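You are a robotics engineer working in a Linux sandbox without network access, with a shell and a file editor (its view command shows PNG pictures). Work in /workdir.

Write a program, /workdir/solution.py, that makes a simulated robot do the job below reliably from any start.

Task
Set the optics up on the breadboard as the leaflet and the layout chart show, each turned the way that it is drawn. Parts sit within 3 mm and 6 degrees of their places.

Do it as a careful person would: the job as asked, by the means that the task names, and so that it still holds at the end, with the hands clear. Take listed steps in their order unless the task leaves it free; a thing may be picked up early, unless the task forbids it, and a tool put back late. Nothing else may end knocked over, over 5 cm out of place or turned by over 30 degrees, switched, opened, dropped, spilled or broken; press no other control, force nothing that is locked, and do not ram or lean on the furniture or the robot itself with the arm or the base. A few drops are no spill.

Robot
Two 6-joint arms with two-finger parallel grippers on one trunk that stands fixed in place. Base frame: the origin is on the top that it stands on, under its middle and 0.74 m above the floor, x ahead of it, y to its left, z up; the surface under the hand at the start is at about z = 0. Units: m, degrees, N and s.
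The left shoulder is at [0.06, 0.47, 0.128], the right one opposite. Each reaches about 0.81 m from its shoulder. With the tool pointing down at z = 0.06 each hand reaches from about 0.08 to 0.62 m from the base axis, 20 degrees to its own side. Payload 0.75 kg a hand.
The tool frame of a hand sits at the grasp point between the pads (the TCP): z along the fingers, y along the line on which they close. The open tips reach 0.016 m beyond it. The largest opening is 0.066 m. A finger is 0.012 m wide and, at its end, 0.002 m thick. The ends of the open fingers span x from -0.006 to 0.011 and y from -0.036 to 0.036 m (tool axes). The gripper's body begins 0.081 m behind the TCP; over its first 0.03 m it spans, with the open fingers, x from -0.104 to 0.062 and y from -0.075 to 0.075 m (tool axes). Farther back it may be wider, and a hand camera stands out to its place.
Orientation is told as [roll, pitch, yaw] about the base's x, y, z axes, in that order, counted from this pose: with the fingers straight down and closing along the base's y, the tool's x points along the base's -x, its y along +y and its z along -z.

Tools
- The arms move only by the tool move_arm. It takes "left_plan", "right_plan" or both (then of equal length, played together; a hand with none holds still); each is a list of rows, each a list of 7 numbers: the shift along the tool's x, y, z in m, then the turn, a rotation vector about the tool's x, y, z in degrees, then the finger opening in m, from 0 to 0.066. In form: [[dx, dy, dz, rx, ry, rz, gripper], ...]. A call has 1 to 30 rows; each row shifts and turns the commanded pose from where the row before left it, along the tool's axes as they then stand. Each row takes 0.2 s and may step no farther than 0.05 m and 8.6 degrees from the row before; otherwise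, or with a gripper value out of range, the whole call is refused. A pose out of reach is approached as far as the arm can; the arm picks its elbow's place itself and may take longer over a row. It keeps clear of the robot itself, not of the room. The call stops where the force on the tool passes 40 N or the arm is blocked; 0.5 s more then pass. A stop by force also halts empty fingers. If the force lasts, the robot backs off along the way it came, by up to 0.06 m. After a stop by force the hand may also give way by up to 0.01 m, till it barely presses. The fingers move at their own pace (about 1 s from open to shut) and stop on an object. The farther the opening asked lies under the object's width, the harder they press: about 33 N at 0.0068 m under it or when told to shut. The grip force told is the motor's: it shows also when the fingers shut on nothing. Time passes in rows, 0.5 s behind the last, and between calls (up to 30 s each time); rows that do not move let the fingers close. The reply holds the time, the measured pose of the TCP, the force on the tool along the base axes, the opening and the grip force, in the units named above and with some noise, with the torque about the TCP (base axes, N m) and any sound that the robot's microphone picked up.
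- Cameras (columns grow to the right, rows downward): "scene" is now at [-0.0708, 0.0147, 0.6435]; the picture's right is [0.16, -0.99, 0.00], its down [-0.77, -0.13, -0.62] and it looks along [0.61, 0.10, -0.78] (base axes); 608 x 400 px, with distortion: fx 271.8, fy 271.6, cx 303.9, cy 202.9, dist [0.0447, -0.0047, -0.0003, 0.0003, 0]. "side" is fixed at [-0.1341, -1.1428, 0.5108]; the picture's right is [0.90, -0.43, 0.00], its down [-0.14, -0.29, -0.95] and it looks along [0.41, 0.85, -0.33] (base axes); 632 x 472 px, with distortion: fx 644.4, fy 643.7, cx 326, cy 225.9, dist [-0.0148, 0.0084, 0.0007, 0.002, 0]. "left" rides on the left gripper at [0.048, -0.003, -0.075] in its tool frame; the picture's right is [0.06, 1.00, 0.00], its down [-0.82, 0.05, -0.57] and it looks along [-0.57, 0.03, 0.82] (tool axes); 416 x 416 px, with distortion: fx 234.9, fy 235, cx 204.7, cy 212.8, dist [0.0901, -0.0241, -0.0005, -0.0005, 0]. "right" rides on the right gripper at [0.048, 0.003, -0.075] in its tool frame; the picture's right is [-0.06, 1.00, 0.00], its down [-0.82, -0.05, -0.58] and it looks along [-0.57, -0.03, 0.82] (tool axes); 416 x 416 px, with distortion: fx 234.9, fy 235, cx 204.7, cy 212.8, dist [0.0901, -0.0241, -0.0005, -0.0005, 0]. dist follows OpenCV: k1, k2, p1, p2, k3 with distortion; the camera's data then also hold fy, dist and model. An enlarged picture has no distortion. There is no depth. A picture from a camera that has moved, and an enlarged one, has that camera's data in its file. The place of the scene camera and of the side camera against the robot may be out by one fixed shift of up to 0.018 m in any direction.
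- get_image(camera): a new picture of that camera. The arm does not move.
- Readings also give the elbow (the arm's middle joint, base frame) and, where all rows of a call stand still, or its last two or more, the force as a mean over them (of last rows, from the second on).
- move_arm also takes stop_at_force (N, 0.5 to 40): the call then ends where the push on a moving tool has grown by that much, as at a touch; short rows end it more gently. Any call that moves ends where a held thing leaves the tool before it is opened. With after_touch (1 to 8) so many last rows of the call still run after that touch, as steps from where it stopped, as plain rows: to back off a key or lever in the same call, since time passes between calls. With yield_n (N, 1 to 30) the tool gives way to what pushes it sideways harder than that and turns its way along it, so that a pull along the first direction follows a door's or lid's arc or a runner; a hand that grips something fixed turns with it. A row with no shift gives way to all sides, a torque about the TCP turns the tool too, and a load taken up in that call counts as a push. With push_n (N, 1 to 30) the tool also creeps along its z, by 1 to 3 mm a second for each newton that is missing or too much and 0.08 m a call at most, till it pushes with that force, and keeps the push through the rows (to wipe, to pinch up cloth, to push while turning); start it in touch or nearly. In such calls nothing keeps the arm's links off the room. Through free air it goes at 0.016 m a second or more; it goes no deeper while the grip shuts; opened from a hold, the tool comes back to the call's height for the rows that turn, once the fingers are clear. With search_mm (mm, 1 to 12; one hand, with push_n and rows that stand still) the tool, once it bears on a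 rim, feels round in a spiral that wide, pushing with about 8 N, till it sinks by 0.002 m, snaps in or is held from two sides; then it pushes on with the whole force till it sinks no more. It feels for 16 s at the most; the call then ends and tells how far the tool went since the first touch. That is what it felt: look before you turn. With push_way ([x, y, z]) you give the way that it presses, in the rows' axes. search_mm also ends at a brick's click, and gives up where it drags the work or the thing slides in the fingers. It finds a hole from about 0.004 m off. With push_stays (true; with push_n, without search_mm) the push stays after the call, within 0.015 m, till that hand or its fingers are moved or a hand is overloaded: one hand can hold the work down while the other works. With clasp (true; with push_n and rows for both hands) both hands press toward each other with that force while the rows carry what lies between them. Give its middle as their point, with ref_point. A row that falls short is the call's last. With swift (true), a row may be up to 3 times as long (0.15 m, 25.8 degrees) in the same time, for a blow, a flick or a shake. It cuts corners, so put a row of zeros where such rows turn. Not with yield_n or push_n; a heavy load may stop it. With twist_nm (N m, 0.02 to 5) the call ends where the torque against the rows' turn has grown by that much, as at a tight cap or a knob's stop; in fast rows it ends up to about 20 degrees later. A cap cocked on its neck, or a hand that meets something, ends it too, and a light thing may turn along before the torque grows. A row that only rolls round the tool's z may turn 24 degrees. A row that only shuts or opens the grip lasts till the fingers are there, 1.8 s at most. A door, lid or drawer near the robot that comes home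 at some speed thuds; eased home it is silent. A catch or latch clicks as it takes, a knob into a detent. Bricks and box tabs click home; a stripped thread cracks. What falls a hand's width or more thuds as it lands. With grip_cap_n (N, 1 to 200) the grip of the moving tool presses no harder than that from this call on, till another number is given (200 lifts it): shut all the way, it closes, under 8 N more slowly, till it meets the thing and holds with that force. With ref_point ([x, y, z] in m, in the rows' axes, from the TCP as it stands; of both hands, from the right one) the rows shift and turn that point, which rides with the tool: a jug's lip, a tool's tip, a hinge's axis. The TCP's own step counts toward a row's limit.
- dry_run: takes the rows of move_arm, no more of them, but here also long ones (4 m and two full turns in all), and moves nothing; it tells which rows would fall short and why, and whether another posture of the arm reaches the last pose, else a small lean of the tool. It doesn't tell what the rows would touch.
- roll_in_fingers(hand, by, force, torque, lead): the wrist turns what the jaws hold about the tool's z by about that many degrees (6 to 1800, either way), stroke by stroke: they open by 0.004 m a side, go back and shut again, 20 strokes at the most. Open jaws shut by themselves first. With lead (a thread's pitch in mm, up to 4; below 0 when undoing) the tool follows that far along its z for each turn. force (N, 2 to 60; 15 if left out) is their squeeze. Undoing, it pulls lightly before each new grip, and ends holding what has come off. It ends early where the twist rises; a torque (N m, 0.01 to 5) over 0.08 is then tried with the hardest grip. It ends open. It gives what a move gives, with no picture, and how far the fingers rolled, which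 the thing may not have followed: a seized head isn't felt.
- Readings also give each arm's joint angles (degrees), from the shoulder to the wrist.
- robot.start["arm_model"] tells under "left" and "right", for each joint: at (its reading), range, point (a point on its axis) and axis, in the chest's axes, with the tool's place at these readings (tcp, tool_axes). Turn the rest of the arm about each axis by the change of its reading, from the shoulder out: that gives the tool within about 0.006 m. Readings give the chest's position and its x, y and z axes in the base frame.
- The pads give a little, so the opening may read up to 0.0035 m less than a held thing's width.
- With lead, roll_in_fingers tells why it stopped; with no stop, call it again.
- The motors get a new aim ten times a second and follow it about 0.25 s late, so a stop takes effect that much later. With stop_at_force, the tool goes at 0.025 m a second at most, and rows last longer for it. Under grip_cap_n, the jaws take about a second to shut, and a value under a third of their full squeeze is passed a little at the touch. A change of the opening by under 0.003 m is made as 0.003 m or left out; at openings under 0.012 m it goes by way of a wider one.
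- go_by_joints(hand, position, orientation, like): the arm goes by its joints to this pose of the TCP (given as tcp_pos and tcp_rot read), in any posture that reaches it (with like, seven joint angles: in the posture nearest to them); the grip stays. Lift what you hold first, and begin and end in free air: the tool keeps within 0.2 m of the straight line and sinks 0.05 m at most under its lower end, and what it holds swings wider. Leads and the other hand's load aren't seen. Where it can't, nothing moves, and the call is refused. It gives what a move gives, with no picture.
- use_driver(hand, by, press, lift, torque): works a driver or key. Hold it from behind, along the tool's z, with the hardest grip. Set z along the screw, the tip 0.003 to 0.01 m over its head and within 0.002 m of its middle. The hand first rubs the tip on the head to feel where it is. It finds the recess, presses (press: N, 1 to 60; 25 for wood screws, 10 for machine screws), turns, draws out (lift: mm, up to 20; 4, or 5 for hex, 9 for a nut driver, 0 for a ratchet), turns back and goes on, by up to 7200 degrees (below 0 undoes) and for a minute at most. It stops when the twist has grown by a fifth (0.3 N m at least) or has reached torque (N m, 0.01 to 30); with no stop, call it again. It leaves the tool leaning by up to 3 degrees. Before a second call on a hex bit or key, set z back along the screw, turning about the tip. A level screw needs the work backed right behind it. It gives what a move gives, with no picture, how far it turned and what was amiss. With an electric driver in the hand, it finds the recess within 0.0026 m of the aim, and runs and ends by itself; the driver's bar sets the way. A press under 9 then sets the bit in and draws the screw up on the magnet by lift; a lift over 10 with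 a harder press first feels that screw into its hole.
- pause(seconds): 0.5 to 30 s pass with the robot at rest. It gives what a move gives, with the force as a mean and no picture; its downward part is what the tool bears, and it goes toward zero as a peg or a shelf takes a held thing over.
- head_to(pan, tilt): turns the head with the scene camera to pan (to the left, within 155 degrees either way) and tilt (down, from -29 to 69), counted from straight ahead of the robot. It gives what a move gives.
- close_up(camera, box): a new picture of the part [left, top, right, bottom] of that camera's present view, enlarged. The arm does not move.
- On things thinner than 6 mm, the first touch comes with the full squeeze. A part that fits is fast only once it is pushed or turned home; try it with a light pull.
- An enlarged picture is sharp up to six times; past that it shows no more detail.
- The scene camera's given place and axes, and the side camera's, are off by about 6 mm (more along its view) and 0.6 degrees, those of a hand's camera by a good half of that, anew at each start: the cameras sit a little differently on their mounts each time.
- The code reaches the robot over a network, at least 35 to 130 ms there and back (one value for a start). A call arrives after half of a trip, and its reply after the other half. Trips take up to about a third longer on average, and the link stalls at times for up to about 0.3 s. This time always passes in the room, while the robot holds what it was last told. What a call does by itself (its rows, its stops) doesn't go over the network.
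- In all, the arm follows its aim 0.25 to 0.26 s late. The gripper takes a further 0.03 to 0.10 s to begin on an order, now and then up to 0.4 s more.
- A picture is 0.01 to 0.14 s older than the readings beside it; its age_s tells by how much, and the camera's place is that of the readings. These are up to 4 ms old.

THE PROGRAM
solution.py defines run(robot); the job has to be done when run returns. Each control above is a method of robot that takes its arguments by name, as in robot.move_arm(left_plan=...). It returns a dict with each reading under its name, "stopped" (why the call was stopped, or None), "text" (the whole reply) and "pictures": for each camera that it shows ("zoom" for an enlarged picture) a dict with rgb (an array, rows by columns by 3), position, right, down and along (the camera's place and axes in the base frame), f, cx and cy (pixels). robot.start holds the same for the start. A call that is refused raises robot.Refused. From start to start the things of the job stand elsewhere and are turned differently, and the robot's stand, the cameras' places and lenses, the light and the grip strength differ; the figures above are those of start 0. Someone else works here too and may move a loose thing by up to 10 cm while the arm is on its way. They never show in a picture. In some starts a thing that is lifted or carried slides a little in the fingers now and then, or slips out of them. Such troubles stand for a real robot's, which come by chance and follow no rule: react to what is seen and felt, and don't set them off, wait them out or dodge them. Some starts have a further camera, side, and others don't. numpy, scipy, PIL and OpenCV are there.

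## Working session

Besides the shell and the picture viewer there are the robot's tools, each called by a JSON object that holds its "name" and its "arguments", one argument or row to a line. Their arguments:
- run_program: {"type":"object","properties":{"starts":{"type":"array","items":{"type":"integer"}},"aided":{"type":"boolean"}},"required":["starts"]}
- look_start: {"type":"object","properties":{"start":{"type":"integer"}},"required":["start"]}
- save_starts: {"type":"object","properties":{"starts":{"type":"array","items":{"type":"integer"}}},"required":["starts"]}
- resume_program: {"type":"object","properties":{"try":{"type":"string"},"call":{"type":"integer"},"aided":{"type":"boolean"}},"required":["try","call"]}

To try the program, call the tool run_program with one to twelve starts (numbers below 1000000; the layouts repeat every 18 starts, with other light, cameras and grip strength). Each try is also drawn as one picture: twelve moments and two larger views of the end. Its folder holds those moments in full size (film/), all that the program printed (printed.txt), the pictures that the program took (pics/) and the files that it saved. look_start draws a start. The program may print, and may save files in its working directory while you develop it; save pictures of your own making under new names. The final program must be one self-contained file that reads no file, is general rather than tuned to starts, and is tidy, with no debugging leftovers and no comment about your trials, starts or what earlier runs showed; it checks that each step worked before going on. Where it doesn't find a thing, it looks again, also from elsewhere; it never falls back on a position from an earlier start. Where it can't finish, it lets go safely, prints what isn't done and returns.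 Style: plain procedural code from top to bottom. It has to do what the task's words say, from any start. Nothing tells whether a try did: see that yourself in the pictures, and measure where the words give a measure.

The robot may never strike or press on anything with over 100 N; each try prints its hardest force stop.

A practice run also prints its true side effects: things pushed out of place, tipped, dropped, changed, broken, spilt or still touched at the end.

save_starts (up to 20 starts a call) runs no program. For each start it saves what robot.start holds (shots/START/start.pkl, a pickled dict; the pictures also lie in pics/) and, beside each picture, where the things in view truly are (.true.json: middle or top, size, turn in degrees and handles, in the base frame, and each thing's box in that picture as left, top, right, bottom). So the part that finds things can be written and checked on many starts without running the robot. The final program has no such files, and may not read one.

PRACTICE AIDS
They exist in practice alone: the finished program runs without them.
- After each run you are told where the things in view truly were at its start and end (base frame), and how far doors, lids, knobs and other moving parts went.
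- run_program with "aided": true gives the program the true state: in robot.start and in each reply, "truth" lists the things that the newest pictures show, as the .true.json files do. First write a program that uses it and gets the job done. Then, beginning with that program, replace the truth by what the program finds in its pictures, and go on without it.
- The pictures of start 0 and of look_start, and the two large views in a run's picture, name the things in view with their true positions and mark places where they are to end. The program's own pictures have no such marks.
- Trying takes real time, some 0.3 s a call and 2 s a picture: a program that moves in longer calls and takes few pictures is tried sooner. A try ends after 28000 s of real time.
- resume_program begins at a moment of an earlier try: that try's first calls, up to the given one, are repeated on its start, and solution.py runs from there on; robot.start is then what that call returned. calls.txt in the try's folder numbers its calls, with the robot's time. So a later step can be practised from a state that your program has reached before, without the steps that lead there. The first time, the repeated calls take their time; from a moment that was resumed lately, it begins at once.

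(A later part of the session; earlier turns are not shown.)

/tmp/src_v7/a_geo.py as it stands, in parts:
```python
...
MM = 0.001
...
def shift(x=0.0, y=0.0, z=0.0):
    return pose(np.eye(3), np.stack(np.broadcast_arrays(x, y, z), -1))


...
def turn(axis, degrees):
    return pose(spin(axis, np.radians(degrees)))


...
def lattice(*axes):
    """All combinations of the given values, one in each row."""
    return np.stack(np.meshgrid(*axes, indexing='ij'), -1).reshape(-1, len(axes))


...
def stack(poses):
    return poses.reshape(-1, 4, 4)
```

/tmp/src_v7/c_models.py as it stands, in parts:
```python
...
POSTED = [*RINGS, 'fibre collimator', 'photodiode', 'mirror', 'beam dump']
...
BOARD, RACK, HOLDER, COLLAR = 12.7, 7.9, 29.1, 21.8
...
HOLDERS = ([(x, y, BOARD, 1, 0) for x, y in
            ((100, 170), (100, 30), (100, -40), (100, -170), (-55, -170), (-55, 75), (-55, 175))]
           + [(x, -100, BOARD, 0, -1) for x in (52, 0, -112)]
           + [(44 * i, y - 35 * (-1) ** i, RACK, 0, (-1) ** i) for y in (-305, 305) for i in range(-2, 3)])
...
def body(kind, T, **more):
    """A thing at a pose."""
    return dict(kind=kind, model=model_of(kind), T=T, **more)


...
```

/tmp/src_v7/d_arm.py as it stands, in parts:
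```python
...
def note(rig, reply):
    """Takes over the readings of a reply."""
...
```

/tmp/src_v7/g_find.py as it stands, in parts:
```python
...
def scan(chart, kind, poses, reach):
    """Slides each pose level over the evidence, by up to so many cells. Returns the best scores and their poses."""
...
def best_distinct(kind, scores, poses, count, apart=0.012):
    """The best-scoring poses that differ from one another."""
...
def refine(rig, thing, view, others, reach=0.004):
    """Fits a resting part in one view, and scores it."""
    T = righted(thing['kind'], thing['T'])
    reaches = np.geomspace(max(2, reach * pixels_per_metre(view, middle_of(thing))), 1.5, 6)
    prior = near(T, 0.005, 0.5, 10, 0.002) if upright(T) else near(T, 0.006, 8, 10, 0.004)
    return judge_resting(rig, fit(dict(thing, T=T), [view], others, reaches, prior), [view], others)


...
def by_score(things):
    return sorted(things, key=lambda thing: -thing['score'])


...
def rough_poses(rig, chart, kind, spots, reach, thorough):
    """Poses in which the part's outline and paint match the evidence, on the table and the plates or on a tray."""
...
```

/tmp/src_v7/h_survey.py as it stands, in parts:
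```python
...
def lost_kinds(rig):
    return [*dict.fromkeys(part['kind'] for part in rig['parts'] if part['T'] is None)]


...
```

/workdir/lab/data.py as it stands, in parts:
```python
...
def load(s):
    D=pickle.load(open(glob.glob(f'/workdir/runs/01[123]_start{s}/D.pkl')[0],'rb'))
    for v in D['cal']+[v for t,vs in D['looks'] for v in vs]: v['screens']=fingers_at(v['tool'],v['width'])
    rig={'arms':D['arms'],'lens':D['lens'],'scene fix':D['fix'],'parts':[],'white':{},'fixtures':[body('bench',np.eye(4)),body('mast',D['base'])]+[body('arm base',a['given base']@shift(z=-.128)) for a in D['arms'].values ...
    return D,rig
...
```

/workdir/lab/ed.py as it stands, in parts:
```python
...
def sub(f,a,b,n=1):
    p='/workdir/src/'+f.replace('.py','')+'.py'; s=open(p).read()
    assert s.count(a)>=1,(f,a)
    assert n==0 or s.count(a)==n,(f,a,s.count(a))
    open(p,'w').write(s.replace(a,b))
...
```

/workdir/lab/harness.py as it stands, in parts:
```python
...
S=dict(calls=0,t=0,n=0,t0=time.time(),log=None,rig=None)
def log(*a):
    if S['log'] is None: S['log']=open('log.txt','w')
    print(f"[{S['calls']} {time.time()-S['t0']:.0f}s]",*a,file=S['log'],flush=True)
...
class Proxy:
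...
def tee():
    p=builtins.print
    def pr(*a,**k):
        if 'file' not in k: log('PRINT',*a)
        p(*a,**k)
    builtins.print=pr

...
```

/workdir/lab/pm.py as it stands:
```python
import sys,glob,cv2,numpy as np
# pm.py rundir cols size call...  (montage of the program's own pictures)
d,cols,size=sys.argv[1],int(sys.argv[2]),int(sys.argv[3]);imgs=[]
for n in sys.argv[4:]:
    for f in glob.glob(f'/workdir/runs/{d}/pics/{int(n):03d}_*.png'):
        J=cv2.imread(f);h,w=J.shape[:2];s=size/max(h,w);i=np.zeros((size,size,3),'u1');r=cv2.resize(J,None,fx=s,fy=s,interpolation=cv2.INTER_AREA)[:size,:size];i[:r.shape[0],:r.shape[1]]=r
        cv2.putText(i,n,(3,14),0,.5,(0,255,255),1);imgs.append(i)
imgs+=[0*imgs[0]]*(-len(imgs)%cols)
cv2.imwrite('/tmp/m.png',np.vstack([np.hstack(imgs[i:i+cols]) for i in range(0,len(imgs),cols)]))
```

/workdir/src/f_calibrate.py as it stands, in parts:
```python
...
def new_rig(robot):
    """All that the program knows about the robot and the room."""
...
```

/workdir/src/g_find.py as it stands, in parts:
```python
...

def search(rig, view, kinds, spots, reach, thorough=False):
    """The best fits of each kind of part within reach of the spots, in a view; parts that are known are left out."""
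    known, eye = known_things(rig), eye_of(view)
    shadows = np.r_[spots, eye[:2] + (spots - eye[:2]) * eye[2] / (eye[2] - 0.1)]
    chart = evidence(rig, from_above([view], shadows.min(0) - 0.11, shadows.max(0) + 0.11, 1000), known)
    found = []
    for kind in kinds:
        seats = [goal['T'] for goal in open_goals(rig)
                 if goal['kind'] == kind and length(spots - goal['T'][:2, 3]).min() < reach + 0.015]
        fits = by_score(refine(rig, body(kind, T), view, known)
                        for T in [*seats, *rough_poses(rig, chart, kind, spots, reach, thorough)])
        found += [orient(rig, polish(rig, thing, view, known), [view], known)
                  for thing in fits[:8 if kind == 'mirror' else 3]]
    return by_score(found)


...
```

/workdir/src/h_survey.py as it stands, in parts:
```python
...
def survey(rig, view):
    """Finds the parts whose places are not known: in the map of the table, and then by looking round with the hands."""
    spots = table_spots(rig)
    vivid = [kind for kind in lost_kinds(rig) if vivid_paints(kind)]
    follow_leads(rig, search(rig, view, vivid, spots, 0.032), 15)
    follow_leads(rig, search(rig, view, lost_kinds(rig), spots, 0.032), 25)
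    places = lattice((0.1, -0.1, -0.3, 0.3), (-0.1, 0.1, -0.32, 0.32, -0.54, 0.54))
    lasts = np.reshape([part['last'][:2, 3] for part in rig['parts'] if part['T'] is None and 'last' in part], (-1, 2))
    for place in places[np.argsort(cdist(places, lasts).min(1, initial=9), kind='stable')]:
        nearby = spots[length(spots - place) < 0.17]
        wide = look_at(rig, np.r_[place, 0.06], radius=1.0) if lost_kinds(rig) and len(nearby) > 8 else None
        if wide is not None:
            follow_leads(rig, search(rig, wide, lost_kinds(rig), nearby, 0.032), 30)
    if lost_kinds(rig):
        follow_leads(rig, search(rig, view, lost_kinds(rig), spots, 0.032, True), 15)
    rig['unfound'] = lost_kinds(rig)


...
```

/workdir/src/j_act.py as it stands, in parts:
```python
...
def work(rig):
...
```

```bash
cd /workdir; cat src/e_vision.py
```

```text
from d_arm import *


# --------------------------------------------------------------------------------------------------- views

def view_of(picture):
    axes = Rotation.from_matrix(np.stack([picture['right'], picture['down'], picture['along']], 1)).as_matrix()
    return dict(rgb=picture['rgb'], T=pose(axes, picture['position']), k=picture.get('dist', (0, 0))[:2],
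                f=np.array([picture['f'], picture.get('fy', picture['f'])]),
                c=np.array([picture['cx'], picture['cy']]), screens=[])


def eye_of(view):
    return view['T'][:3, 3]


def pixels(view, points):
    """Where points in the camera's frame show in the picture."""
    xy = points[..., :2] / np.maximum(points[..., 2:], 0.001)
    if view['k'][0]:
        r2 = np.minimum((xy * xy).sum(-1, keepdims=True), 2.5)
        xy = xy * (1 + view['k'][0] * r2 + view['k'][1] * r2 * r2)
    return xy * view['f'] + view['c']


def project(view, points):
    return pixels(view, carry(inverse(view['T']), points))


def inside(view, uv, margin=2):
    rows, columns = view['rgb'].shape[:2]
    return ((uv > margin) & (uv < (columns - 1 - margin, rows - 1 - margin))).all(-1)


def sample(image, uv):
    uv = uv.astype('f4')
    return cv2.remap(image, uv[..., 0], uv[..., 1], cv2.INTER_LINEAR, borderMode=cv2.BORDER_REPLICATE)


def pixels_per_metre(view, point):
    return view['f'][0] / max(0.01, carry(inverse(view['T']), point)[2])


def take_picture(rig, camera, window=None):
    robot = rig['robot']
    reply = robot.get_image(camera=camera) if window is None else robot.close_up(camera=camera, box=window)
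    return dict(view_of(next(iter(reply['pictures'].values()))), camera=camera)


def window_round(lens, point, radius):
    """The part of a camera's picture that shows a ball of this radius round the point."""
    rows, columns = lens['rgb'].shape[:2]
    half = np.clip(radius * pixels_per_metre(lens, point), rows / 12, rows / 2) * np.array([columns / rows, 1])
    middle = np.clip(project(lens, point), half, (columns, rows) - half)
    return [*(middle - half).tolist(), *(middle + half).tolist()]


def scene_view(rig, point=None, radius=0.0):
    """A picture from the scene camera, enlarged round the point if one is given."""
    view = take_picture(rig, 'scene', None if point is None else window_round(rig['lens'], point, radius))
    return dict(view, T=rig['scene fix'] @ view['T'])


def fingers_at(tool, width):
    return [body(hand + ' finger', tool @ shift(y=side * width / 2)) for hand, side in HANDS.items()]


def posed(arm, view):
    """A hand camera's view with the pose that the arm's calibration gives it."""
    tool = tool_at(arm, view['q'])
    view.update(tool=tool, T=tool @ arm['mount'], screens=fingers_at(tool, view['width']))
    return view


def hand_view(rig, arm, point=None, radius=0.0):
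    """A picture from a hand camera, once the arm is at rest, enlarged round the point if one is given."""
    note(rig, rig['robot'].pause(seconds=0.5))
    lens = dict(arm['lens'], T=tool_at(arm, arm['q']) @ arm['mount'])
    view = take_picture(rig, arm['hand'], None if point is None else window_round(lens, point, radius))
    arm['q'] = backward(inverse(shoulder(arm['hand'])) @ view['T'] @ inverse(arm['given mount']))
    return posed(arm, dict(view, q=arm['q'], width=arm['width']))


def redraw(views, axes, f, corner, size):
    """The views, which share one eye, as a single undistorted picture with other axes, focal length and bounds."""
    new = dict(T=pose(axes, eye_of(views[0])), f=np.array([f, f]), c=-np.asarray(corner, float), k=(0, 0),
               screens=views[0]['screens'], camera=views[0]['camera'], rgb=np.zeros((size[1], size[0], 3), 'u1'))
    rays, depth = np.ones(new['rgb'].shape, 'f4'), np.zeros(new['rgb'].shape[:2], 'f4')
    rays[..., 0], rays[..., 1] = (np.arange(size[0]) + corner[0]) / f, (np.arange(size[1])[:, None] + corner[1]) / f
    for view in views:
        rows, columns = view['rgb'].shape[:2]
        turned = (axes.T @ view['T'][:3, :3]).astype('f4')
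        shown = inside(view, pixels(view, rays[::16, ::16] @ turned), -60)
        if not shown.any():
            continue
        area = tuple(slice(max(0, 16 * k.min() - 16), 16 * k.max() + 17) for k in np.nonzero(shown))
        uv = pixels(view, rays[area] @ turned)
        inward = np.minimum(uv, (columns - 1, rows - 1) - uv).min(-1)
        blur = 0.4 * view['f'][0] / f
        source = cv2.GaussianBlur(view['rgb'], (0, 0), blur) if blur > 0.6 else view['rgb']
        better = inward > depth[area]
        new['rgb'][area][better], depth[area][better] = sample(source, uv)[better], inward[better]
    return dict(new, covered=depth > 0)


def from_above(views, low, high, scale):
    """The views redrawn as a map of the table between two corners, with so many pixels to the metre."""
    eye = eye_of(views[0])
    corner, size = (eye[:2] - high)[::-1] * scale, ((np.array(high) - low)[::-1] * scale).astype(int)
    return redraw(views, np.array([[0, -1, 0], [-1, 0, 0], [0, 0, -1.0]]), scale * eye[2], corner, size)


def cut_out(view, point, radius, scale):
    """The surroundings of a point in a view, redrawn with so many pixels to the metre."""
    way, half = point - eye_of(view), int(radius * scale)
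    return redraw([view], heading(way)[:3, :3], scale * length(way), (-half, -half), (2 * half, 2 * half))


# --------------------------------------------------------------------------------- fitting models to edges

def facing_edges(model, eye):
    """The edge points that make an outline or a crease toward an eye in the model's frame."""
    edges = model['edges']
    rays = unit(eye - edges['at'])
    left, right = (edges['left'] * rays).sum(1), (edges['right'] * rays).sum(1)
    return np.flatnonzero((left * right < 0) | (edges['sharp'] & (left > 0.1) & (right > 0.1)))


def in_sight(view, points, things):
    """Which points the view shows, with the things and the robot's fingers in the way."""
    seen, eye = inside(view, project(view, points)), eye_of(view)
    rays = unit(points - eye)
    for thing in [*view['screens'], *things]:
        toward = middle_of(thing) - eye
        k = np.flatnonzero(seen & (toward @ toward - (rays @ toward) ** 2 < thing['model']['radius'] ** 2))
        if len(k):
            back = inverse(thing['T'])
            seen[k] = ~shadowed(thing['model'], carry(back, points[k]), carry(back, eye))
    return seen


def visible_edges(thing, view, others):
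    edges = thing['model']['edges']
    k = facing_edges(thing['model'], carry(inverse(thing['T']), eye_of(view)))
    return k[in_sight(view, carry(thing['T'], edges['at'][k] + edges['lift'][k]), [thing, *others])]


def edge_normals(view, points, ways):
    """Pixels and normals, in the picture, of edges that are given in the camera's frame."""
    uv = pixels(view, points)
    along = unit(pixels(view, points + ways * 1e-4) - uv)
    return uv, along[..., ::-1] * (-1, 1)


def edge_pixels(thing, k, view):
    """Pixels and normals, in the picture, of a thing's edge points k."""
    edges, M = thing['model']['edges'], inverse(view['T']) @ thing['T']
    return edge_normals(view, carry(M, edges['at'][k]), edges['way'][k] @ M[:3, :3].T)


def slopes(view):
    """The picture's gradients, on a scale that treats dark and bright things more alike."""
    if 'slopes' not in view:
        soft = cv2.GaussianBlur(np.sqrt(view['rgb'].astype('f4') + 8) * 16, (0, 0), 0.8)
        view['slopes'] = cv2.Sobel(soft, -1, 1, 0, scale=1 / 8), cv2.Sobel(soft, -1, 0, 1, scale=1 / 8)
    return view['slopes']


def edge_strength(gx, gy, nx, ny):
    """The gradient across an edge with this normal, and how surely it is such an edge."""
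    across = np.sqrt(((gx * nx + gy * ny) ** 2).mean(-1))
    surplus = (across - np.sqrt(((gy * nx - gx * ny) ** 2).mean(-1))).clip(0)
    return across, surplus ** 2 / (surplus ** 2 + 2.5 ** 2)


def find_edges(view, uv, normal, reach):
    """How far along each normal the picture has its likeliest edge, and how sure that is."""
    offsets = np.arange(-np.ceil(reach) - 1, np.ceil(reach) + 1.1)
    line = uv[:, None] + offsets[:, None] * normal[:, None]
    gx, gy = [sample(slope, line) for slope in slopes(view)]
    across, sure = edge_strength(gx, gy, normal[:, :1, None], normal[:, 1:, None])
    middle = across[:, 1:-1]
    sure = sure[:, 1:-1] * ((middle >= across[:, :-2]) & (middle > across[:, 2:]))
    best = (sure * np.sqrt(middle) * np.exp(-(offsets[1:-1] / reach) ** 2)).argmax(1)
    rows = np.arange(len(uv))
    a, b, c = across[rows, best], across[rows, best + 1], across[rows, best + 2]
    return offsets[best + 1] + (0.5 * (a - c) / np.minimum(a + c - 2 * b, -1e-6)).clip(-0.5, 0.5), sure[rows, best]


def edge_terms(thing, k, view, reach):
    """For the edge points k: how a small motion of the thing moves them, how far they miss, and their weights."""
    edges, M = thing['model']['edges'], inverse(view['T']) @ thing['T']
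    points, (uv, normal) = carry(M, edges['at'][k]), edge_pixels(thing, k, view)
    miss, sure = find_edges(view, uv, normal, reach)
    pull = np.stack([((pixels(view, points + M[:3, i] * 1e-5) - uv) * normal).sum(1) * 1e5 for i in range(3)], 1)
    return np.c_[pull, np.cross(edges['at'][k], pull)], miss, sure, edges['weight'][k] / 3


def fit(thing, views, others, reaches, prior=None):
    """Moves a thing till its edges lie on those in the views, searching so many pixels in each round.

    The prior is a pose and the inverse covariance of a small motion from it. The result tells what share of the
    visible edges was found, and how firmly they fix the pose.
    """
    thing = dict(thing, share=0.0, firmness=np.zeros((6, 6)))
    anchor, stiffness = prior or (thing['T'], np.diag([1e3] * 3 + [1.0] * 3))
    for count, reach in enumerate(reaches):
        if count % 3 == 0:
            shown = [(visible_edges(thing, view, others), view) for view in views]
        terms = [edge_terms(thing, k, view, reach) for k, view in shown if len(k) > 4]
        if not terms:
            break
        J, miss, sure, weight = map(np.concatenate, zip(*terms))
        step, home = np.zeros(6), stiffness @ gap(thing['T'], anchor)
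        for _ in range(4):
            trust = sure * weight / (1 + ((miss - J @ step) / max(reach / 2, 0.7)) ** 2) ** 2
            firmness = (J.T * trust) @ J
            step = np.linalg.solve(firmness + stiffness, J.T @ (trust * miss) + home)
        found = sure * (np.abs(miss - J @ step) < 1)
        thing.update(T=thing['T'] @ nudge(step), share=np.average(found, weights=weight), firmness=firmness)
    return thing
```

```bash
cd /workdir/lab; export OMP_NUM_THREADS=1 OPENBLAS_NUM_THREADS=1; R=/workdir/runs/050_start511; sed -n 845,925p $R/calls.txt | awk '{printf "%s:%s:%s  ", $1,$2,$4}'; echo; ls $R/pics | grep png | awk -F_ '$1>=830 && $1<=935' | tr '\n' ' '; python pm.py 050_start511 4 380 $(ls $R/pics | grep png | awk -F_ '$1>=840 && $1<=925 {print $1}' | sort -n | head -16)
```

```text
845:1146.1:close_up  846:1146.2:close_up  847:1146.3:close_up  848:1146.5:close_up  849:1146.6:close_up  850:1146.8:close_up  851:1146.9:close_up  852:1147.0:close_up  853:1147.2:close_up  854:1147.3:close_up  855:1147.4:close_up  856:1147.6:close_up  857:1147.7:close_up  858:1179.7:move_arm  859:1180.8:pause  860:1180.9:close_up  861:1186.0:move_arm  862:1187.1:pause  863:1187.2:close_up  864:1194.0:move_arm  865:1195.1:pause  866:1195.2:close_up  867:1201.3:move_arm  868:1202.5:pause  869:1202.6:close_up  870:1210.3:move_arm  871:1211.2:go_by_joints  872:1214.0:move_arm  873:1215.2:pause  874:1215.3:close_up  875:1219.9:move_arm  876:1221.1:pause  877:1221.2:close_up  878:1227.3:move_arm  879:1228.4:pause  880:1228.6:close_up  881:1233.1:move_arm  882:1234.2:pause  883:1234.4:close_up  884:1240.3:move_arm  885:1241.5:pause  886:1241.6:close_up  887:1248.9:move_arm  888:1250.0:pause  889:1250.1:close_up  890:1258.0:move_arm  891:1259.1:pause  892:1259.2:close_up  893:1265.0:move_arm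  894:1266.2:pause  895:1266.3:close_up  896:1271.9:move_arm  897:1273.0:pause  898:1273.2:close_up  899:1281.2:move_arm  900:1282.0:go_by_joints  901:1284.5:move_arm  902:1285.6:pause  903:1285.7:close_up  904:1291.0:move_arm  905:1292.1:pause  906:1292.3:close_up  907:1299.2:move_arm  908:1300.4:pause  909:1300.5:close_up  910:1308.0:move_arm  911:1309.1:pause  912:1309.2:close_up  913:1315.1:move_arm  914:1316.2:pause  915:1316.3:close_up  916:1322.3:move_arm  917:1323.4:pause  918:1323.5:close_up  919:1331.0:move_arm  920:1332.2:pause  921:1332.3:close_up  922:1337.7:move_arm  923:1338.9:pause  924:1339.0:close_up  925:1347.6:move_arm  
830_zoom.png 831_zoom.png 832_zoom.png 833_zoom.png 834_zoom.png 835_zoom.png 863_zoom.png 867_zoom.png 874_zoom.png 878_zoom.png 879_zoom.png 886_zoom.png 887_zoom.png 888_zoom.png 889_zoom.png 890_zoom.png 891_zoom.png 892_zoom.png 893_zoom.png 894_zoom.png 895_zoom.png 896_zoom.png 897_zoom.png 898_zoom.png 899_zoom.png 900_zoom.png 901_zoom.png 902_zoom.png 903_zoom.png 904_zoom.png 905_zoom.png 906_zoom.png 907_zoom.png 908_zoom.png 909_zoom.png 910_zoom.png 914_zoom.png 917_zoom.png 920_zoom.png 923_zoom.png 928_zoom.png 931_zoom.png 934_zoom.png 
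```

View /tmp/m.png

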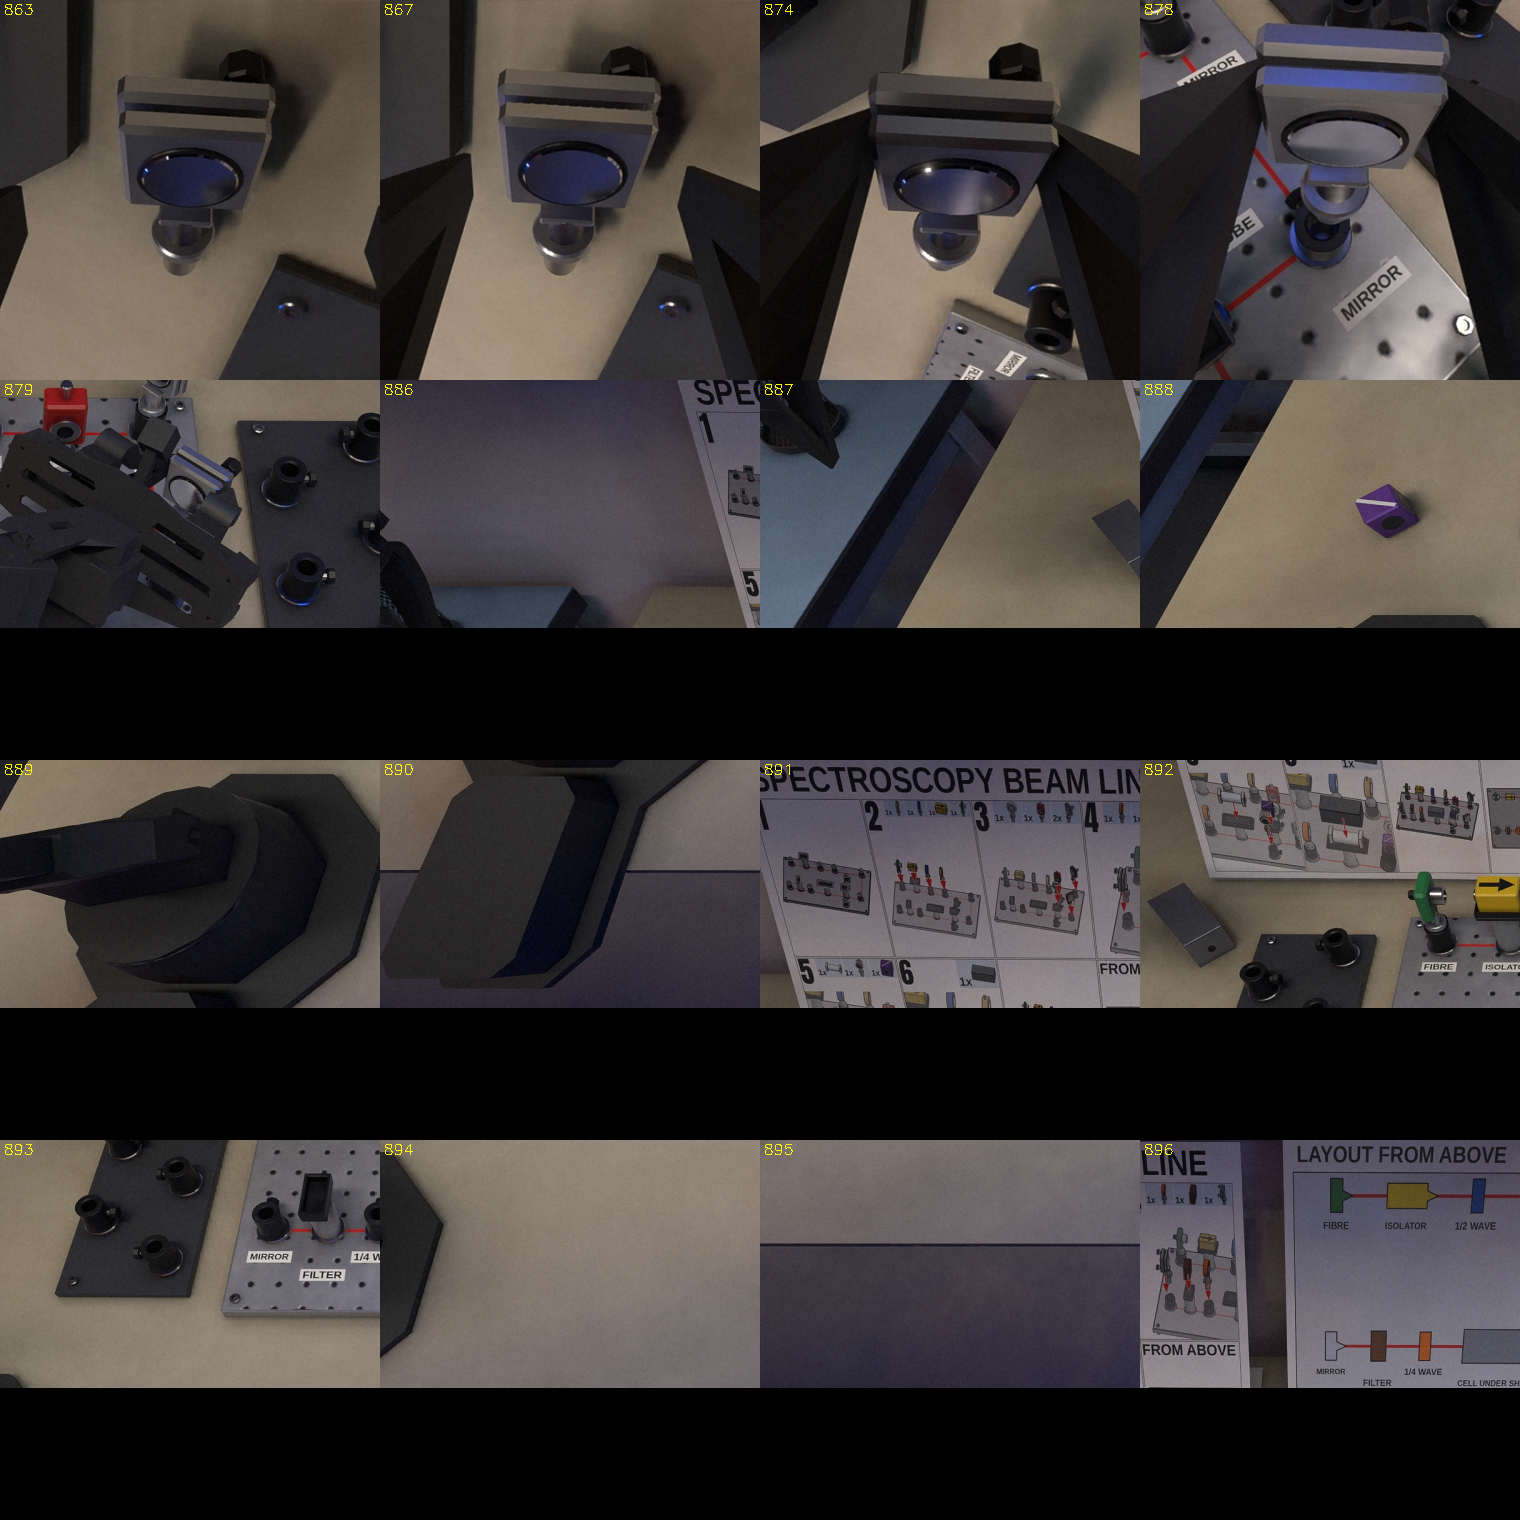

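```bash
cd /workdir/lab; export OMP_NUM_THREADS=1 OPENBLAS_NUM_THREADS=1; R=/workdir/runs/050_start511; sed -n 815,834p $R/calls.txt | awk '{printf "%s:%s:%s  ", $1,$2,$4}'; echo; python pm.py 050_start511 3 416 914 917 920 1170 1173 1176; cat $R/pics/914_zoom.json; echo; cat ds.py | head -60
```

```text
815:1112.5:close_up  816:1114.0:move_arm  817:1115.6:move_arm  818:1116.9:move_arm  819:1118.7:move_arm  820:1119.8:pause  821:1120.0:close_up  822:1127.2:move_arm  823:1129.0:move_arm  824:1130.1:pause  825:1130.2:close_up  826:1130.4:close_up  827:1132.6:move_arm  828:1134.2:pause  829:1140.8:move_arm  830:1142.2:move_arm  831:1143.4:move_arm  832:1144.3:go_by_joints  833:1144.4:close_up  834:1144.6:close_up  
{"position": [0.3242, -0.2351, 0.2808], "right": [0.1714, 0.8951, 0.4115], "down": [0.966, -0.2348, 0.1083], "along": [0.1936, 0.3789, -0.905], "f": 667.4, "cx": 214.9, "cy": 302.4, "age_s": 0.035}
from data import *
from j_act import *
import os,harness
@lru_cache(None)
def picmap(d):
    calls=[int(l.split()[0]) for l in open(d+'/calls.txt') if 'close_up' in l or 'get_image' in l]
    pics=sorted((f for f in glob.glob(d+'/pics/*.png') if not os.path.basename(f).startswith('000_')),key=lambda f:int(os.path.basename(f).split('_')[0]))
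    return dict(zip(calls,pics))
def load_trace(f):
    d=os.path.dirname(os.path.dirname(f)); n=int(os.path.basename(f)[:4])
    D=harness.fat(pickle.load(open(f,'rb')))
    if 'views' in D:
        for v in D['views']: v['rgb']=cv2.imdecode(v['png'],1)
        D['view']=D['views'][0];return D
    while n not in picmap(d): n-=1
    D['view']['rgb']=cv2.imread(picmap(d)[n])[...,::-1].copy()
    return D
def rig_of(d):
    return harness.fat(pickle.load(open(sorted(glob.glob(d+'/snap*.pkl'),key=lambda f:int(f.split('snap')[-1][:-4]))[-1],'rb')))
def truth(s,rig):
    out={}
    for f in glob.glob(f'/workdir/shots/{s%18}/pics/*.true.json'):
        for t in json.load(open(f))['things']:
            if t['name'] in NAMES: out[tuple(t['centre'])]=(NAMES[t['name']],carry(rig['fixtures'][1]['T'],np.array(t['centre'])))
    return list(out.values())
def pic_view(f,rig):
    j=json.load(open(f[:-3]+'json'));j['rgb']=cv2.imread(f)[...,::-1].copy()
    v=view_of(j);return dict(v,camera='scene',T=rig['scene fix']@v['T'])
def first_map(d,rig):
    P=picmap(d);calls=sorted(P);fs=[]
    for c in calls[4:]:
        if fs and c!=last+1: break
        fs.append(P[c]);last=c
    return from_above([pic_view(f,rig) for f in fs],(-0.45,-0.8),(0.5,0.8),1600)
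from harness import mm
```

View /tmp/m.png

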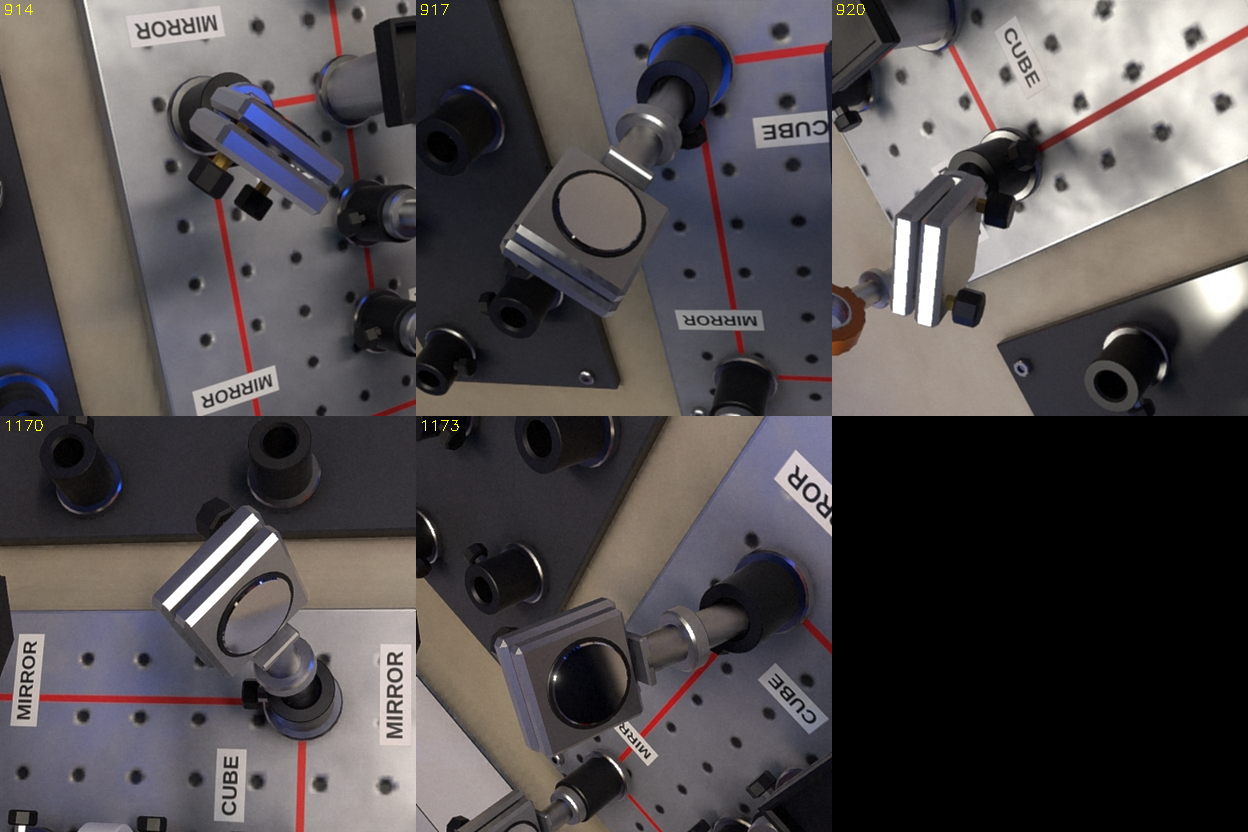

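```bash
cd /workdir; cat src/f_calibrate.py; grep -n "def new_rig" -A32 src/d_arm.py; grep -n "def note" -A22 src/d_arm.py; cat lab/ed.py; cat lab/build.py
```

```text
from e_vision import *


# --------------------------------------------------------------- finding the board and calibrating the arms

# Likely sizes of an arm's errors: joint offsets, the camera's mount, the base's place, and flex under load.
ERROR_SIZES = np.r_[np.radians([0.7, 0.7, 0.7, 3, 3, 3]), [0.004] * 3, np.radians([0.4] * 3), 0.015, 0.015, 0.001,
                    np.radians([0.15, 0.15, 1]), np.radians([0.01, 0.1, 0.2, 0.3, 0.4, 0.01])]
HEAD_POSES = [(0, 60), (6, 56), (-6, 64)]
# Poses of the left hand from which it looks at the board: place, turn and lean. The right hand's are mirrored.
BOARD_LOOKS = [(-0.1, 0.13, 0.22, -50, 0), (-0.03, 0.2, 0.19, -140, 15), (0, 0.1, 0.2, 170, 25),
               (-0.08, 0.02, 0.19, -100, -15), (-0.06, 0.12, 0.2, 0, 30), (0, 0.05, 0.2, 60, 10),
               (-0.06, 0.25, 0.2, -20, -5), (-0.14, 0.05, 0.19, 10, 0)]


def new_rig(robot):
    """All that the program knows about the robot and the room."""
    start = robot.start
    rig = {'robot': robot, 'arms': {}, 'parts': [], 'fixtures': [], 'scene fix': np.eye(4), 'white': {},
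           'tries': Counter(), 'busy': [(0, 0)], 'unfound': [], 'leeway': 0.0}
    for hand in HANDS:
        lens = view_of(start['pictures'][hand])
        axes = Rotation.from_matrix(np.transpose(start['arm_model'][hand]['tool_axes'])).as_matrix()
        mount = inverse(pose(axes, start[hand + '_tcp_pos'])) @ lens['T']
        rig['arms'][hand] = {'hand': hand, 'lens': lens, 'given mount': mount, 'given base': shoulder(hand),
                             'opening': WIDEST, 'held': None, 'parked': True, 'attempt': None, 'failures': []}
        set_errors(rig['arms'][hand], np.zeros(len(ERROR_SIZES)))
    note(rig, start)
    return rig


def set_errors(arm, errors):
    offset, mount, base, flex = np.split(errors * ERROR_SIZES, 4)
    arm.update(errors=errors, offset=offset, mount=arm['given mount'] @ nudge(mount),
               base=arm['given base'] @ nudge(base), flex=flex)


def board_marks():
    """Points on the board's red lines, white labels and black holes."""
    marks = {'red': [], 'white': [], 'black': []}
    for piece in model_of('bench')['pieces']:
        if piece['facing'] is not None and piece['paint'] in marks:
            size = np.ptp(piece['points'], axis=0)
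            along = spread(max(0, size.max() / 2 - 0.005), 0.008)[:, None] * (size == size.max())
            marks[piece['paint']].append(piece['points'].mean(0) + along)
    return {paint: np.concatenate(points).astype('f4') for paint, points in marks.items()}


def board_likeness(view, poses, scale):
    """How well the board's marks match the picture, for each pose of the board; scale is in pixels per metre."""
    rgb = view['rgb'].astype('f4')
    grey = rgb.mean(2)
    red = ((rgb[..., 0] - rgb[..., 1:].max(2)) / (rgb[..., 0] + 20) * 3).clip(0, 1)
    light = cv2.GaussianBlur(grey, (0, 0), scale * 0.0015) / (cv2.GaussianBlur(grey, (0, 0), scale * 0.012) + 5)
    cues = dict(red=cv2.dilate(red, np.ones((3, 3))), white=(3 * light - 3).clip(-1, 1),
                black=(3 - 3 * light).clip(-0.3, 1))
    marks, scores = board_marks(), []
    for some in np.array_split((inverse(view['T']) @ poses).astype('f4'), len(poses) // 2000 + 1):
        uv = {paint: pixels(view, carry(some, points)) for paint, points in marks.items()}
        scores.append(sum((sample(cues[paint], uv[paint]) * inside(view, uv[paint])).sum(1) for paint in marks))
    return np.concatenate(scores)


def find_board(rig):
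    """Finds the board with the scene camera, and makes its frame the frame of everything."""
    pan, tilt = HEAD_POSES[rig['tries']['bearings'] % len(HEAD_POSES)]
    note(rig, rig['robot'].head_to(pan=pan, tilt=tilt))
    rig['tries']['bearings'] += 1
    rig['scene fix'] = np.eye(4)
    view = rig['lens'] = scene_view(rig)
    x, y, facing = lattice(np.arange(0.2, 0.46, 0.005), np.arange(-0.14, 0.18, 0.005), spread(16, 2)).T
    guesses = shift(x, y) @ turn('z', facing)
    board = fit(body('bench', guesses[board_likeness(view, guesses, 400).argmax()]), [view], [], (3, 2, 2, 1.5))
    views = [scene_view(rig, carry(board['T'], np.array([0, y, 0.02])), 0.17) for y in (-0.22, 0, 0.22)]
    board = fit(board, views, [], (5, 3, 2, 2, 1.5))
    if board['share'] < 0.2:
        raise Mishap('the breadboard is not in sight')
    T = board['T']
    rig['scene fix'] = inverse(T)
    rig['lens'] = dict(view, T=inverse(T) @ view['T'])
    base = inverse(shift(*T[:2, 3]) @ turn('z', np.degrees(np.arctan2(T[1, 0], T[0, 0]))))
    rig['fixtures'] = [body('bench', np.eye(4)), body('mast', base)]
    for hand, arm in rig['arms'].items():
        arm['given base'] = base @ shoulder(hand)
        set_errors(arm, arm['errors'])
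        rig['fixtures'].append(body('arm base', arm['base'] @ shift(z=-0.128)))


def sighting(view, board):
    """The camera pose that a fit of the board gives, with weights for how well each direction is known."""
    T = inverse(board['T']) @ view['T']
    about_eye = np.eye(6)
    about_eye[:3, 3:] = np.cross(np.eye(3), T[:3, 3])
    doubt = (np.linalg.inv(board['firmness'] + np.eye(6)) * 1.5 ** 2
             + about_eye @ np.diag([0.0002] * 3 + [0.001] * 3) ** 2 @ about_eye.T)
    return view['q'], inverse(T), np.linalg.inv(np.linalg.cholesky(doubt))


def fit_arm(arm, sightings):
    """Finds the arm's errors that explain the sightings best."""
    q, seen, weights = map(np.array, zip(*sightings))

    def misses(errors):
        set_errors(arm, errors)
        miss = gap(np.eye(4), tool_at(arm, q) @ arm['mount'] @ seen)
        return np.r_[np.einsum('nij,nj->ni', weights, miss).ravel(), errors]

    set_errors(arm, least_squares(misses, arm['errors'], loss='soft_l1', f_scale=2).x)


def search_board(view, doubt):
    """Fits the board in a view whose direction may be off by so many degrees."""
    turns = lattice(spread(doubt, 0.75), spread(doubt, 0.75), spread(0.6 * doubt, 0.15 * doubt))
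    guesses = view['T'] @ pose(Rotation.from_rotvec(turns, degrees=True).as_matrix()) @ inverse(view['T'])
    scores, fits = board_likeness(view, guesses, 1200), []
    for _ in range(3):
        best = scores.argmax()
        scores[np.abs(turns - turns[best])[:, :2].max(1) < 2] = -np.inf
        fits.append(fit(body('bench', guesses[best]), [view], [], (6, 4, 3)))
    return fit(max(fits, key=lambda board: board['share']), [view], [], (2, 1.5, 1.5))


def calibrate(rig, arm):
    """Looks at the board from several sides to learn where the hand truly is. Returns the views."""
    side, views, sightings = HANDS[arm['hand']], [], []
    for x, y, z, facing, lean in BOARD_LOOKS:
        q = joints_for(arm, shift(x, side * y, z) @ turn('z', side * facing) @ DOWN @ turn('y', lean))
        if not reachable(q) or arm_room(rig, arm, q[None])[0] < 0.025:
            continue
        travel(rig, arm, q)
        views.append(hand_view(rig, arm))
        board = search_board(views[-1], 10 if len(sightings) < 3 else 4)
        if board['share'] > 0.25:
            sightings.append(sighting(views[-1], board))
            fit_arm(arm, sightings)
    boards = [fit(body('bench', np.eye(4)), [posed(arm, view)], [], (4, 2, 1.5)) for view in views]
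    sightings = [sighting(view, board) for view, board in zip(views, boards) if board['share'] > 0.25]
    if len(sightings) < 4:
        raise Mishap(f"the {arm['hand']} hand's camera does not see the board")
    fit_arm(arm, sightings)
    return [posed(arm, view) for view in views]


def fold_arms(rig):
    for arm in rig['arms'].values():
        go_by_joints(rig, arm, backward(shift(z=0.03) @ forward(arm['q'])))
        follow(rig, arm, [parked(arm)])


def table_views(rig):
    """Enlarged scene pictures that together cover the table."""
    lens, views = rig['lens'], []
    whole = np.array(lens['rgb'].shape[1::-1])
    uv, size = project(lens, lattice(spread(TABLE[0], 0.02), spread(TABLE[1], 0.02), (0, 0.09))), whole / 4.6
    for corner in lattice(*np.linspace(0, whole - size, 5).T):
        if ((uv > corner) & (uv < corner + size)).all(1).sum() > 10:
            view = take_picture(rig, 'scene', [*corner.tolist(), *(corner + size).tolist()])
            views.append(dict(view, T=rig['scene fix'] @ view['T']))
    return views


def look_at(rig, point, earlier=(), radius=0.075):
    """Brings a hand camera over the point, from another side than the earlier views had, and takes a picture."""
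    way, roll = directions(120), np.arange(0, 360, 30)
    way = way[way[:, 2] > 0.65]
    novelty = np.min([length(way - unit(eye_of(view) - point)) for view in earlier] + [np.full(len(way), 0.8)], 0)
    probes = point + 0.015 * directions(14) + (0, 0, 0.005)
    things = [thing for thing in surroundings(rig) if length(middle_of(thing) - point) > 0.03]
    choices = []
    for away, toll in ((0.24, 0), (0.32, 1)):
        cameras = shift(*(point + away * way).T) @ heading(-way)
        open_view = [in_sight(dict(rig['lens'], T=T), probes, things).mean() for T in cameras]
        cameras = stack(cameras[:, None] @ turn('z', roll) @ turn('x', -8))
        merit = np.repeat(4 * novelty + 3 * np.array(open_view) + way[:, 2] - toll, len(roll))
        for hand, arm in rig['arms'].items():
            q = joints_for(arm, cameras @ inverse(arm['mount']))
            k = np.flatnonzero(reachable(q))
            room, height = arm_room(rig, arm, q[k])
            effort = 0.3 * np.abs(q - arm['q']).max(1) + arm['parked'] + shakiness(q)
            choices += [(merit[i] - effort[i], hand, tuple(q[i])) for i in k[(room > 0.025) & (height > 0.115)]]
    if not choices:
        return None
    _, hand, q = max(choices)
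    park(rig, other_arm(rig, hand))
    travel(rig, rig['arms'][hand], np.array(q))
    return hand_view(rig, rig['arms'][hand], point, radius)


def other_arm(rig, hand):
    return rig['arms']['left' if hand == 'right' else 'right']
86:def note(rig, reply):
87-    """Takes over the readings of a reply."""
88-    for hand, arm in rig['arms'].items():
89-        rotation = Rotation.from_euler('xyz', reply[hand + '_tcp_rot'], degrees=True).as_matrix()
90-        arm['q'] = backward(inverse(shoulder(hand)) @ pose(rotation, reply[hand + '_tcp_pos']) @ DOWN)
91-        arm['width'] = reply[hand + '_gripper_width']
92-    return reply
93-
94-
95-def go_by_joints(rig, arm, q):
96-    """Goes to q, and makes sure that the robot's commanded pose is the one that the program counts from."""
97-    T, side = shoulder(arm['hand']) @ forward(q), -HANDS[arm['hand']]
98-    angles = Rotation.from_matrix((T @ DOWN)[:3, :3]).as_euler('xyz', degrees=True)
99-    like = np.degrees([side * q[0], q[1], 0, q[2], side * q[3], q[4], side * q[5]])
100-    note(rig, rig['robot'].go_by_joints(hand=arm['hand'], position=T[:3, 3].tolist(), orientation=angles.tolist(),
101-                                        like=like.tolist()))
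102-    arm['aim'] = q
103-
104-
105-def rows_between(arm, postures):
106-    T = forward(postures)
107-    return [[*step[:3].tolist(), *np.degrees(step[3:]).tolist(), float(arm['opening'])] for step in gap(T[:-1], T[1:])]
108-
import sys
def sub(f,a,b,n=1):
    p='/workdir/src/'+f.replace('.py','')+'.py'; s=open(p).read()
    assert s.count(a)>=1,(f,a)
    assert n==0 or s.count(a)==n,(f,a,s.count(a))
    open(p,'w').write(s.replace(a,b))
def fn(f,name,new):
    """replace a whole top-level function"""
    p='/workdir/src/'+f.replace('.py','')+'.py'; s=open(p).read()
    i=s.index('\ndef '+name+'(')+1; j=s.find('\n\n\n',i)
    s=s[:i]+new.strip('\n')+(s[j:] if j>0 else '\n')
    open(p,'w').write(s)
import glob,re
out=[]
for f in sorted(glob.glob('/workdir/src/[a-j]_*.py')):
    lines=[l for l in open(f).read().split('\n') if not re.match(r'from [a-j]_\w+ import',l) and not re.search(r'\b(TRACE|SNAP|RAW)\(',l) and l.strip()!="before = arm['q'], arm['aim']"]
    out.append('\n'.join(lines).strip('\n'))
s='\n\n\n'.join(out)+'\n'
s=s.replace("def run(robot):\n    rig = new_rig(robot)\n    work(rig)\n\n\ndef work(rig):\n    checked = False\n","def run(robot):\n    rig, checked = new_rig(robot), False\n")
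open('/workdir/solution.py','w').write(s)
print(len(s.split('\n')),'lines; long:',[i+1 for i,l in enumerate(s.split('\n')) if len(l)>120])
compile(s,'s','exec')
```

{"name": "save_starts", "arguments": {
  "starts": [511]
}}

```text
shots/511: start.pkl, pics/000_scene.true.json, pics/000_right.true.json, pics/000_left.true.json, pics/000_side.true.json
```

```bash
cd /workdir/lab; export OMP_NUM_THREADS=1 OPENBLAS_NUM_THREADS=1; rm -rf /workdir/src_v5; cp -r /workdir/src /workdir/src_v5
python - <<'E'
from ed import *
sub('g_find','''def search(rig, view, kinds, spots, reach, thorough=False):''','''def last_places(rig, kinds):
    """Where the missing parts of these kinds were last."""
    return np.reshape([part['last'][:2, 3] for part in rig['parts']
                       if part['T'] is None and part['kind'] in kinds and 'last' in part], (-1, 2))


def cocked_poses(rig, chart, kind, spots, reach):
    """Poses that match the evidence with the post stuck aslant in the mouth of a holder at which the part was lost."""
    mouths = (np.array(HOLDERS)[:, :3] + (0, 0, HOLDER)) * MM
    lost_there = cdist(mouths[:, :2], last_places(rig, [kind])).min(1, initial=9) < 0.03
    mouths = mouths[lost_there & (cdist(mouths[:, :2], spots).min(1) < reach + 0.06)]
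    if kind not in POSTED or not len(mouths):
        return []
    toward, lean, facing = lattice(np.arange(0, 360, 20), (8, 15, 22), np.arange(0, 360, 12)).T
    ways = turn('z', toward) @ turn('y', lean) @ turn('z', facing) @ shift(z=-0.06 / lean)
    scores, poses = scan(chart, kind, stack(shift(*mouths.T)[:, None] @ ways), 1)
    return poses[best_distinct(kind, scores, poses, 6, 0.006)]


def search(rig, view, kinds, spots, reach, thorough=False):''')
sub('g_find','''        fits = by_score(refine(rig, body(kind, T), view, known)
                        for T in [*seats, *rough_poses(rig, chart, kind, spots, reach, thorough)])
''','''        guesses = [*seats, *cocked_poses(rig, chart, kind, spots, reach),
                   *rough_poses(rig, chart, kind, spots, reach, thorough)]
        fits = by_score(refine(rig, body(kind, T), view, known) for T in guesses)
''')
sub('h_survey','''    lasts = np.reshape([part['last'][:2, 3] for part in rig['parts'] if part['T'] is None and 'last' in part], (-1, 2))
''','''    lasts = last_places(rig, lost_kinds(rig))
''')
E
cat > /workdir/solution.py <<'F'
import sys; sys.path.insert(0,'/workdir/lab')
from harness import *
from j_act import *
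import j_act
def run(robot):
    tee();p=Proxy(robot);now=robot.start
    p.start=pickle.load(open('/workdir/shots/511/start.pkl','rb'))
    rig=new_rig(p);note(rig,now)
    real=j_act.survey
    def first(rig,view):
        m=[q for q in rig['parts'] if q['kind']=='mirror'][1]
        m['last']=shift(-0.055,-0.17,0.06);j_act.survey=real;real(rig,view)
    j_act.survey=first
    adv=j_act.advance
    def advance(rig,goal):
        if rig['parts'] and goal['step']>1: raise SystemError
        adv(rig,goal)
    j_act.advance=advance
    try: work(rig)
    except SystemError: print('STOP')
    log('END',round(time.time()-S['t0']))
F
```

```text
(no output)
```

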